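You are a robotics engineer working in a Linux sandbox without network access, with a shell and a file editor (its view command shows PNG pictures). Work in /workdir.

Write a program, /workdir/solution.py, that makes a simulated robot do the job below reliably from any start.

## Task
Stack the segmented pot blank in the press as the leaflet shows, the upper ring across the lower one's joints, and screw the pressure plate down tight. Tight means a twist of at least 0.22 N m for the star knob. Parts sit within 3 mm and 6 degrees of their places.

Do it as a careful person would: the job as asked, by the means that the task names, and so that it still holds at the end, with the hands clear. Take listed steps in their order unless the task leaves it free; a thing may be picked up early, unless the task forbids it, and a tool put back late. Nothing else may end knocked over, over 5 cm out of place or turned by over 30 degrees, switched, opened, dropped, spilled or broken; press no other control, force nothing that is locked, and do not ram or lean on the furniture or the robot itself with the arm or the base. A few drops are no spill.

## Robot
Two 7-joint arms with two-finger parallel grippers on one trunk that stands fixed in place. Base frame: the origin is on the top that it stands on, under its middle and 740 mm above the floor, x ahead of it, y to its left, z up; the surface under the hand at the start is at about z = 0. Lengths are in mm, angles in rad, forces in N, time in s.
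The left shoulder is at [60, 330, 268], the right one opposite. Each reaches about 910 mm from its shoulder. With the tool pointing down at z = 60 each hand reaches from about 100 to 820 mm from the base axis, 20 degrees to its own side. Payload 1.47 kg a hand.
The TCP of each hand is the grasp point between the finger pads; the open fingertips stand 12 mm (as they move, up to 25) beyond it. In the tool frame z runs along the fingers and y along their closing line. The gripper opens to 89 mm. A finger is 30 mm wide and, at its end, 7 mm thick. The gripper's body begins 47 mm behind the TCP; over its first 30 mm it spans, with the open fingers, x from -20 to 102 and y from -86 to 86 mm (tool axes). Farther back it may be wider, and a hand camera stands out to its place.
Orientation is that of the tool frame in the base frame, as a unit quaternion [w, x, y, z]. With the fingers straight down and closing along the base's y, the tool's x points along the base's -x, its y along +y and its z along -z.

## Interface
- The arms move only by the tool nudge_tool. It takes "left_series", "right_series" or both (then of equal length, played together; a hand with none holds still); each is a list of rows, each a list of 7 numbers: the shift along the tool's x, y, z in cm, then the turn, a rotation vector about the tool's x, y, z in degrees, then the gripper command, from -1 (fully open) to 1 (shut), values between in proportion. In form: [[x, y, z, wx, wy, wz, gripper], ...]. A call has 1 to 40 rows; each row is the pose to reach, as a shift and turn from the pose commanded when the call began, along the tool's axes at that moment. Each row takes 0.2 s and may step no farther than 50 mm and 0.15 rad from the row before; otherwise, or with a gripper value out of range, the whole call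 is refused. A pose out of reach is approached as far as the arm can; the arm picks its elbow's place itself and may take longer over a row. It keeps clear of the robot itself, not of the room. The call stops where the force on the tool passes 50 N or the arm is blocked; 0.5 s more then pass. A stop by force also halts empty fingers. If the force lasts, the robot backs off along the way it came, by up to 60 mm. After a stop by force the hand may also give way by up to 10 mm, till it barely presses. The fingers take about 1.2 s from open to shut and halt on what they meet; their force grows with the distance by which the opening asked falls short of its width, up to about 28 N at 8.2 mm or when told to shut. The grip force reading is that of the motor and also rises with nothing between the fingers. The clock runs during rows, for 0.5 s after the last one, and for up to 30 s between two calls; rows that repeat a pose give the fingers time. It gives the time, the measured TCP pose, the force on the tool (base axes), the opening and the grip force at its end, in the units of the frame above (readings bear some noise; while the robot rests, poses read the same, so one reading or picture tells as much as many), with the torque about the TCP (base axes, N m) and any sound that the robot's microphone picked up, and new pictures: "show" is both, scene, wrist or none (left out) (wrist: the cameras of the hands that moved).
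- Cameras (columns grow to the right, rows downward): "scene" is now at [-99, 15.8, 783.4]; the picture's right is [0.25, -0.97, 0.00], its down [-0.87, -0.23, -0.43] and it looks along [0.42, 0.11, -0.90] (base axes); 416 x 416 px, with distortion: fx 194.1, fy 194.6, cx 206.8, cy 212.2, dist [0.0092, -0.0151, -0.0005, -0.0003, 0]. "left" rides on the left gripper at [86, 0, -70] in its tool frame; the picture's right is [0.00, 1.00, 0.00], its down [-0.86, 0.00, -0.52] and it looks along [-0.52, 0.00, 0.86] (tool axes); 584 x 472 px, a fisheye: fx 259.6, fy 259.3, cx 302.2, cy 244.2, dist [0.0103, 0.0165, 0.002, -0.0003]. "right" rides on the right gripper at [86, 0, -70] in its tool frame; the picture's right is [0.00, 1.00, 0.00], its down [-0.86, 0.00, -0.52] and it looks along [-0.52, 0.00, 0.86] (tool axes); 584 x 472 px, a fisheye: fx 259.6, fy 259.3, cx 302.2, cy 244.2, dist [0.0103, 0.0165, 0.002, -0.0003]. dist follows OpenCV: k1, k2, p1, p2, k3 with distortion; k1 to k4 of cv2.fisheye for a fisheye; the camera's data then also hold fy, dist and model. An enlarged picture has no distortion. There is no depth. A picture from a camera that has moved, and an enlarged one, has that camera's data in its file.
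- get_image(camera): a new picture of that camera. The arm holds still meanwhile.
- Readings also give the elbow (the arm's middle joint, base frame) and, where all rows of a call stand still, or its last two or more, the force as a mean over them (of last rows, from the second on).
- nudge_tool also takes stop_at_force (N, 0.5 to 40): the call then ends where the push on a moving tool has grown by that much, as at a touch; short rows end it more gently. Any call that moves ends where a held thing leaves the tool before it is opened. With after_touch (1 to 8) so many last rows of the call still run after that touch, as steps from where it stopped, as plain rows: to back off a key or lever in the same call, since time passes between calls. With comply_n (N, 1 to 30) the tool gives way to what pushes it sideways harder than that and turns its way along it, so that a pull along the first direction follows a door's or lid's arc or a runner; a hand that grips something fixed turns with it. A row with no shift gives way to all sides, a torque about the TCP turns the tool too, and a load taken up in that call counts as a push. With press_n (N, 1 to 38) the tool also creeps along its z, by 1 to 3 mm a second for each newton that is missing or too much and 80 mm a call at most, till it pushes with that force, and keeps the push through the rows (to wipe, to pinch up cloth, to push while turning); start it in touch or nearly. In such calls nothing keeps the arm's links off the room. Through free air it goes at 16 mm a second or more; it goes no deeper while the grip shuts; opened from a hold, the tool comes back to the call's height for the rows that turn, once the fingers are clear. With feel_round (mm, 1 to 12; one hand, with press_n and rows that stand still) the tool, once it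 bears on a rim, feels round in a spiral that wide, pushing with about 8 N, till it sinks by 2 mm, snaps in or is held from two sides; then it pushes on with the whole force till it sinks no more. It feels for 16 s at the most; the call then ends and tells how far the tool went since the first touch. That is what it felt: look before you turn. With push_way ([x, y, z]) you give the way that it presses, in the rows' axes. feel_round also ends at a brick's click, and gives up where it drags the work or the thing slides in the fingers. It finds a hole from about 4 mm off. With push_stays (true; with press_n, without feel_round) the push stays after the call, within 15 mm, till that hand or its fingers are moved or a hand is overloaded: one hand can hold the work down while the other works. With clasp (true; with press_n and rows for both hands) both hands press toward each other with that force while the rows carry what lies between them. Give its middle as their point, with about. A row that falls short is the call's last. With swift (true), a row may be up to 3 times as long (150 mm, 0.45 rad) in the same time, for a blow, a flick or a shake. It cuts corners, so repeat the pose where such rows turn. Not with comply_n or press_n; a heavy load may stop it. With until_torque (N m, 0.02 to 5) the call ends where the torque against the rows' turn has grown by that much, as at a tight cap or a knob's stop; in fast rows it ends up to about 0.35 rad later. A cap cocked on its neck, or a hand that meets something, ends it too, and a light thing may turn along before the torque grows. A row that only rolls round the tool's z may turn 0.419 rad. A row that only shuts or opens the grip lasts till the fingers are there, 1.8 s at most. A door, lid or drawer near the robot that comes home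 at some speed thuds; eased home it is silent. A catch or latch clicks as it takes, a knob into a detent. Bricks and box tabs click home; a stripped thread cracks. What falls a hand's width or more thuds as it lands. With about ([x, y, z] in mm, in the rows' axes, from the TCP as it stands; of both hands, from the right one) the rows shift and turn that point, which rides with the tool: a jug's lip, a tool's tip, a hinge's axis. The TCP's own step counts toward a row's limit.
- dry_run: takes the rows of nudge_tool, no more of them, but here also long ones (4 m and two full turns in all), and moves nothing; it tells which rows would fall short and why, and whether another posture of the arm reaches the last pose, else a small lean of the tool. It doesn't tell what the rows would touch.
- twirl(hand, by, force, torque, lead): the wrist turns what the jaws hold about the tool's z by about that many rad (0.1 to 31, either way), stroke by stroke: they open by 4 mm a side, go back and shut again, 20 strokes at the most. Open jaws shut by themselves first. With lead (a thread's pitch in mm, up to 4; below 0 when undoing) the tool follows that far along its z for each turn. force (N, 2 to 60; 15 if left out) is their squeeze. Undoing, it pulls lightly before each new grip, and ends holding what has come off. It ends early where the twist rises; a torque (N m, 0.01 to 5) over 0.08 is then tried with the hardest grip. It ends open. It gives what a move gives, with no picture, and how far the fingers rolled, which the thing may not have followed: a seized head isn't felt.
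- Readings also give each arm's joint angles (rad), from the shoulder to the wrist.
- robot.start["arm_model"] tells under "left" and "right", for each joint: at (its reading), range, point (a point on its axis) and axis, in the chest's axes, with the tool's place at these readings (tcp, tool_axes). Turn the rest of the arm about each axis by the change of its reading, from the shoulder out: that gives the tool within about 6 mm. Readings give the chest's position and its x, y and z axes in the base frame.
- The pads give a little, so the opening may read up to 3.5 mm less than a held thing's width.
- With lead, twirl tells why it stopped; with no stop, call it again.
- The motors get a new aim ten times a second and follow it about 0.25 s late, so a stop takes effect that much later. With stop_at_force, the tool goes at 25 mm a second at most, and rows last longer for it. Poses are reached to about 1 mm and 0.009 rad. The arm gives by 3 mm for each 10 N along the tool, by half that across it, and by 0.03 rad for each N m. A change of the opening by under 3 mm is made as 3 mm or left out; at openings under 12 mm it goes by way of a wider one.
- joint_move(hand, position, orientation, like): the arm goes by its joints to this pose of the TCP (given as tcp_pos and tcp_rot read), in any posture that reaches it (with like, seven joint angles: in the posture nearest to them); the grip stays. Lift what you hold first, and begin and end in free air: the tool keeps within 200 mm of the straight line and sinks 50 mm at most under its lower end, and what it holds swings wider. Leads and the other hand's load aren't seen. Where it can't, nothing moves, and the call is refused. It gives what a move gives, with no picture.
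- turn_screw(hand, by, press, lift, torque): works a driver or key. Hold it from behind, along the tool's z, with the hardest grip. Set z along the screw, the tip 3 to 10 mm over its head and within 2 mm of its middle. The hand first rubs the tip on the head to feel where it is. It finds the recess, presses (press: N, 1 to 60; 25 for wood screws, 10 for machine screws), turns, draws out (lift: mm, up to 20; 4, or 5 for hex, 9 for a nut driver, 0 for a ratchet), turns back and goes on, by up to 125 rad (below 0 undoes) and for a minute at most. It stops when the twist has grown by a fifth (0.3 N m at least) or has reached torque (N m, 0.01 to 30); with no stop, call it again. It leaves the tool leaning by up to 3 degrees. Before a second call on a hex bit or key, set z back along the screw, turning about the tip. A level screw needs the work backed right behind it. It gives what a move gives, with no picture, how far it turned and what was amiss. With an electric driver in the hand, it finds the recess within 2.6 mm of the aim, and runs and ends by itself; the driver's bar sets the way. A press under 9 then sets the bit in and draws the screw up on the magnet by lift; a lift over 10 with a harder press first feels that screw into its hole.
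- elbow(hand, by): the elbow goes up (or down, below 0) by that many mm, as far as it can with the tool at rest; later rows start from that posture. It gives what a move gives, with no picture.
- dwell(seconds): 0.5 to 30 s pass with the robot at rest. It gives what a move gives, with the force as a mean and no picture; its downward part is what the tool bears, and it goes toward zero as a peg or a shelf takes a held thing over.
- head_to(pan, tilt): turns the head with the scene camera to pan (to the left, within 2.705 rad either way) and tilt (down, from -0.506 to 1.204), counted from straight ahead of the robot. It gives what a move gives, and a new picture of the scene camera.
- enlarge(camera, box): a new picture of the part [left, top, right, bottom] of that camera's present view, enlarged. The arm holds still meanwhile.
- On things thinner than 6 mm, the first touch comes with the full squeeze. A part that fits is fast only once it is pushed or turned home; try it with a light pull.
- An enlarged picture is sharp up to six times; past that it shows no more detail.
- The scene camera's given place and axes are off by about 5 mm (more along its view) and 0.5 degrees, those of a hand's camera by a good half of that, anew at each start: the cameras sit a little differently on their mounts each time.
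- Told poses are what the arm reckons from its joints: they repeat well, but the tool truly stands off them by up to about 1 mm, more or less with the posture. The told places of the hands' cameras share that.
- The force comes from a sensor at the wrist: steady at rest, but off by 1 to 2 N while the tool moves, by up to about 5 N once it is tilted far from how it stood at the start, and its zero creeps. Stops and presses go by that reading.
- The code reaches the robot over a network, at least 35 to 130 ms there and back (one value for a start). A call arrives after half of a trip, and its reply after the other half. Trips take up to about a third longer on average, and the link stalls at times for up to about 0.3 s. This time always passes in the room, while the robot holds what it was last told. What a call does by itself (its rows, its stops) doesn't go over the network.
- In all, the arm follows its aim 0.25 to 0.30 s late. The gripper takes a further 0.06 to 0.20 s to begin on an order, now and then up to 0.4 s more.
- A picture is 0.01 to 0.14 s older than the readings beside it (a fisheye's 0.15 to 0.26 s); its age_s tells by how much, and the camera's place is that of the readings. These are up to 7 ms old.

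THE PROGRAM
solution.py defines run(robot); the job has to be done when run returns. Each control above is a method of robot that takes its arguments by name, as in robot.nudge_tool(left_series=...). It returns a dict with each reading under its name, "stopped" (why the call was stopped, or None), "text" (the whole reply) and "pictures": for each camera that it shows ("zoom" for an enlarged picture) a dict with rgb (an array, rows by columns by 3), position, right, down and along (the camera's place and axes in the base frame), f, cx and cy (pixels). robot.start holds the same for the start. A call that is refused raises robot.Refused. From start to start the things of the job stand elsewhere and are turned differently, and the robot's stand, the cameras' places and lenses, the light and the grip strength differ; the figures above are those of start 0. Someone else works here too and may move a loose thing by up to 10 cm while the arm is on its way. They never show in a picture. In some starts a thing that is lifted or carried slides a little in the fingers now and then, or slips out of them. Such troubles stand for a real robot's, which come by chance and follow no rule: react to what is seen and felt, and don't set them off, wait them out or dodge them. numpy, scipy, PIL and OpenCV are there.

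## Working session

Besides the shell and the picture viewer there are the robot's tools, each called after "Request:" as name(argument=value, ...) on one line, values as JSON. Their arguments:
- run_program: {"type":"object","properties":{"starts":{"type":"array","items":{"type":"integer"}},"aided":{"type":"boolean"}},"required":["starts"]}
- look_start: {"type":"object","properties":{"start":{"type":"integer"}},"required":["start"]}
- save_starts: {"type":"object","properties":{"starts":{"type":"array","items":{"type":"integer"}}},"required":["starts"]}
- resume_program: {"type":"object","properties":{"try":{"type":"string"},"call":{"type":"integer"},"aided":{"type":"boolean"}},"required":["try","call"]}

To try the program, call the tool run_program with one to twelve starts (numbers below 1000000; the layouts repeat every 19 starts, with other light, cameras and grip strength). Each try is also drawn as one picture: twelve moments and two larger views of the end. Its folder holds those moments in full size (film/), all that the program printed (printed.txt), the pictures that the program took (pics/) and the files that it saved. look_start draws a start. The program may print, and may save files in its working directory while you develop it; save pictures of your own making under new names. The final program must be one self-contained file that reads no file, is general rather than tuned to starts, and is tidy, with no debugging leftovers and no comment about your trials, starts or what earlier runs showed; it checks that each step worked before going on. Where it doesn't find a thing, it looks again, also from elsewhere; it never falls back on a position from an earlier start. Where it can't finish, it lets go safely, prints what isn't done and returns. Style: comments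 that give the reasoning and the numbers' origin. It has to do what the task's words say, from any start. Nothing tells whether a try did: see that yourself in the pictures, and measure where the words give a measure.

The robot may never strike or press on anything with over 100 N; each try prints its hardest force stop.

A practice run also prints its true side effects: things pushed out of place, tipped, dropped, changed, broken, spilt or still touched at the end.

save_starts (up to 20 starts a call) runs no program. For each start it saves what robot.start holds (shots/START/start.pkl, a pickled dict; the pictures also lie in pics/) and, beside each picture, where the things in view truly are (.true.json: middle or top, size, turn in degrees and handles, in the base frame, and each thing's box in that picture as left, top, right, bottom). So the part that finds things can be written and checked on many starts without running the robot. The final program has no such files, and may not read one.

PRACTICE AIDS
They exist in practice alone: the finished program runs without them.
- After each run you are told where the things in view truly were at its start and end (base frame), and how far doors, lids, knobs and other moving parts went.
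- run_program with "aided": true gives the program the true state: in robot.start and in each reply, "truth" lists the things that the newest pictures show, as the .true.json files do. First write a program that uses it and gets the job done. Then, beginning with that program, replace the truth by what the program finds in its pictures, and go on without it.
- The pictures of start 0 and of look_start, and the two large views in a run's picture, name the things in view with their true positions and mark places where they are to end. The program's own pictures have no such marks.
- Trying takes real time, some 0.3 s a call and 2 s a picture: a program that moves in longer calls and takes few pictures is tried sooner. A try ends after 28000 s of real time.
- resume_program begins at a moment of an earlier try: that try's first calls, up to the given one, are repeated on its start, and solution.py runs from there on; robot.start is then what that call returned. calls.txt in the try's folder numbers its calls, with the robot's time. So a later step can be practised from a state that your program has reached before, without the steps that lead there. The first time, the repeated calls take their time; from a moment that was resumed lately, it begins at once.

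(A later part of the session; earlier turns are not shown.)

```bash
cd /workdir && cmp solution.py dev/final_035.py && cmp solution.py runs/036_start95/solution.py && echo "final file = the one that ran"
for d in runs/035_start* runs/036_start*; do echo "$d slips=$(grep -c 'slipped out' $d/printed.txt) slid=$(grep -c 'shifted too far' $d/printed.txt) missed=$(grep -c 'fingers missed' $d/printed.txt) | $(grep twirl $d/calls.txt | tail -1 | cut -c1-190)"; done
echo; tail -12 runs/036_start92/calls.txt | cut -c1-260; echo; tail -5 runs/036_start92/printed.txt | cut -c1-400; grep -n -i "open(\|truth\|pickle\|debug\|start [0-9]" solution.py
```

```text
final file = the one that ran
runs/035_start72 slips=0 slid=2 missed=0 | 512 882.0 s twirl
runs/035_start73 slips=0 slid=0 missed=1 | 437 795.4 s twirl
runs/035_start74 slips=0 slid=0 missed=0 | 447 815.7 s twirl
runs/035_start75 slips=1 slid=0 missed=0 | 471 819.9 s twirl
runs/035_start76 slips=1 slid=0 missed=1 | 541 939.7 s twirl
runs/035_start77 slips=0 slid=0 missed=0 | 460 819.4 s twirl
runs/035_start78 slips=0 slid=0 missed=0 | 449 786.0 s twirl
runs/035_start79 slips=0 slid=0 missed=1 | 475 853.4 s twirl
runs/035_start80 slips=0 slid=0 missed=0 | 437 776.6 s twirl
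runs/035_start81 slips=0 slid=0 missed=0 | 421 766.5 s twirl
runs/035_start82 slips=0 slid=0 missed=0 | 466 813.3 s twirl
runs/035_start83 slips=1 slid=0 missed=1 | 528 905.1 s twirl
runs/036_start84 slips=1 slid=0 missed=1 | 474 845.6 s twirl
runs/036_start85 slips=1 slid=0 missed=1 | 492 881.6 s twirl
runs/036_start86 slips=1 slid=0 missed=0 | 464 795.7 s twirl
runs/036_start87 slips=0 slid=0 missed=0 | 452 840.4 s twirl
runs/036_start88 slips=0 slid=0 missed=1 | 450 794.2 s twirl
runs/036_start89 slips=0 slid=1 missed=0 | 494 818.0 s twirl
runs/036_start90 slips=1 slid=0 missed=0 | 527 910.6 s twirl
runs/036_start91 slips=0 slid=1 missed=0 | 504 890.4 s twirl
runs/036_start92 slips=2 slid=0 missed=0 | 467 829.7 s twirl
runs/036_start93 slips=0 slid=0 missed=0 | 443 801.9 s twirl
runs/036_start94 slips=1 slid=0 missed=0 | 458 811.8 s twirl
runs/036_start95 slips=0 slid=0 missed=1 | 486 838.0 s twirl

460 657.7 s nudge_tool
461 659.2 s nudge_tool
462 660.5 s nudge_tool
463 727.5 s twirl
464 728.3 s nudge_tool
465 793.8 s twirl
466 794.6 s nudge_tool
467 829.7 s twirl
468 830.6 s nudge_tool
469 831.8 s nudge_tool
470 834.6 s joint_move
471 837.3 s joint_move

At the first walnut segment of the upper ring: the walnut slipped out of the fingers.
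At the first padauk segment of the upper ring: the padauk slipped out of the fingers.
The blank is stacked and the knob is tight.
```

View /workdir/runs/036_start92/film.png

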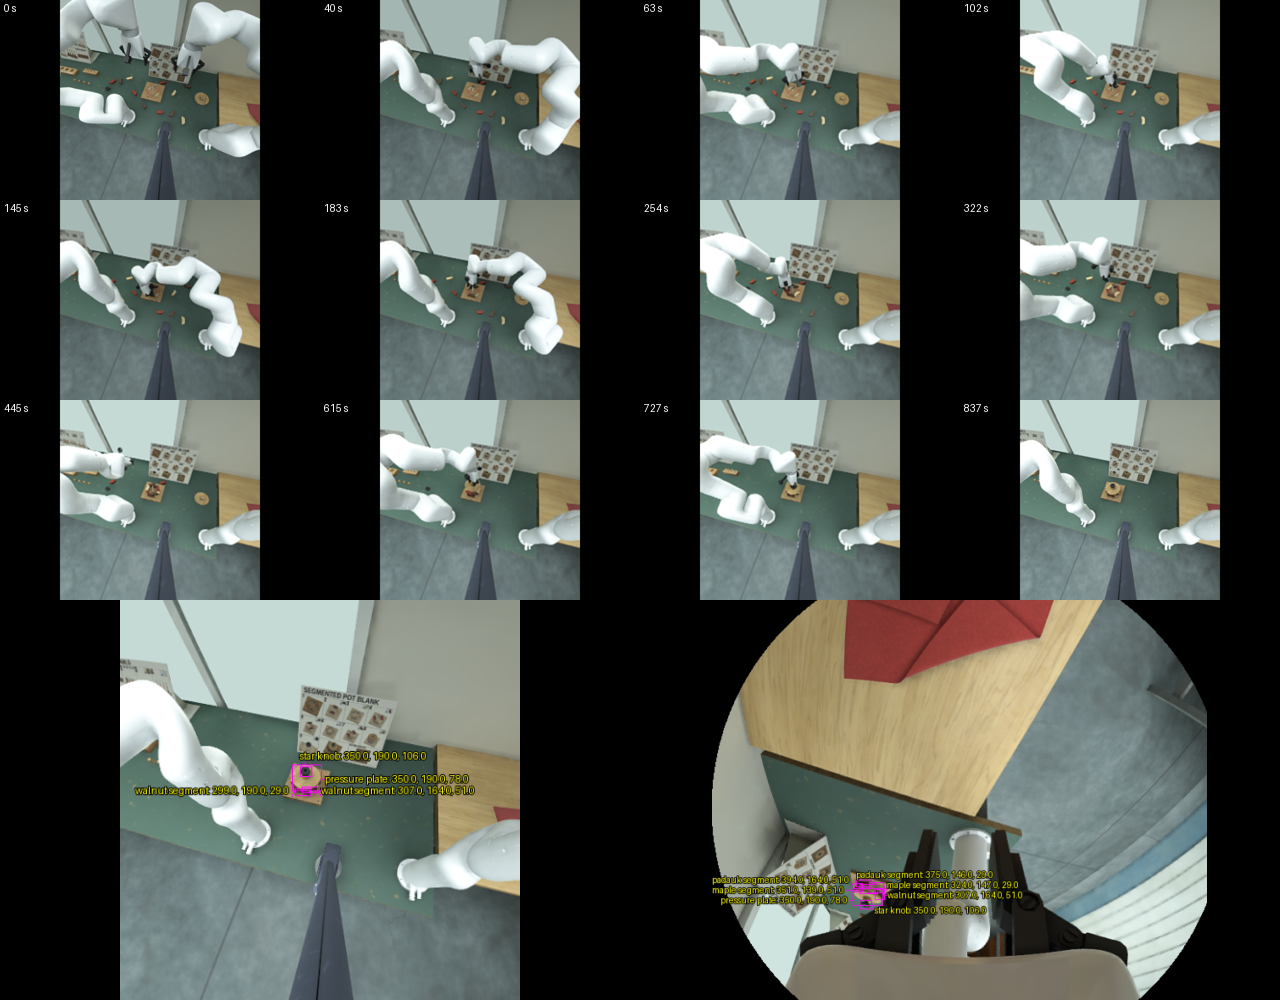

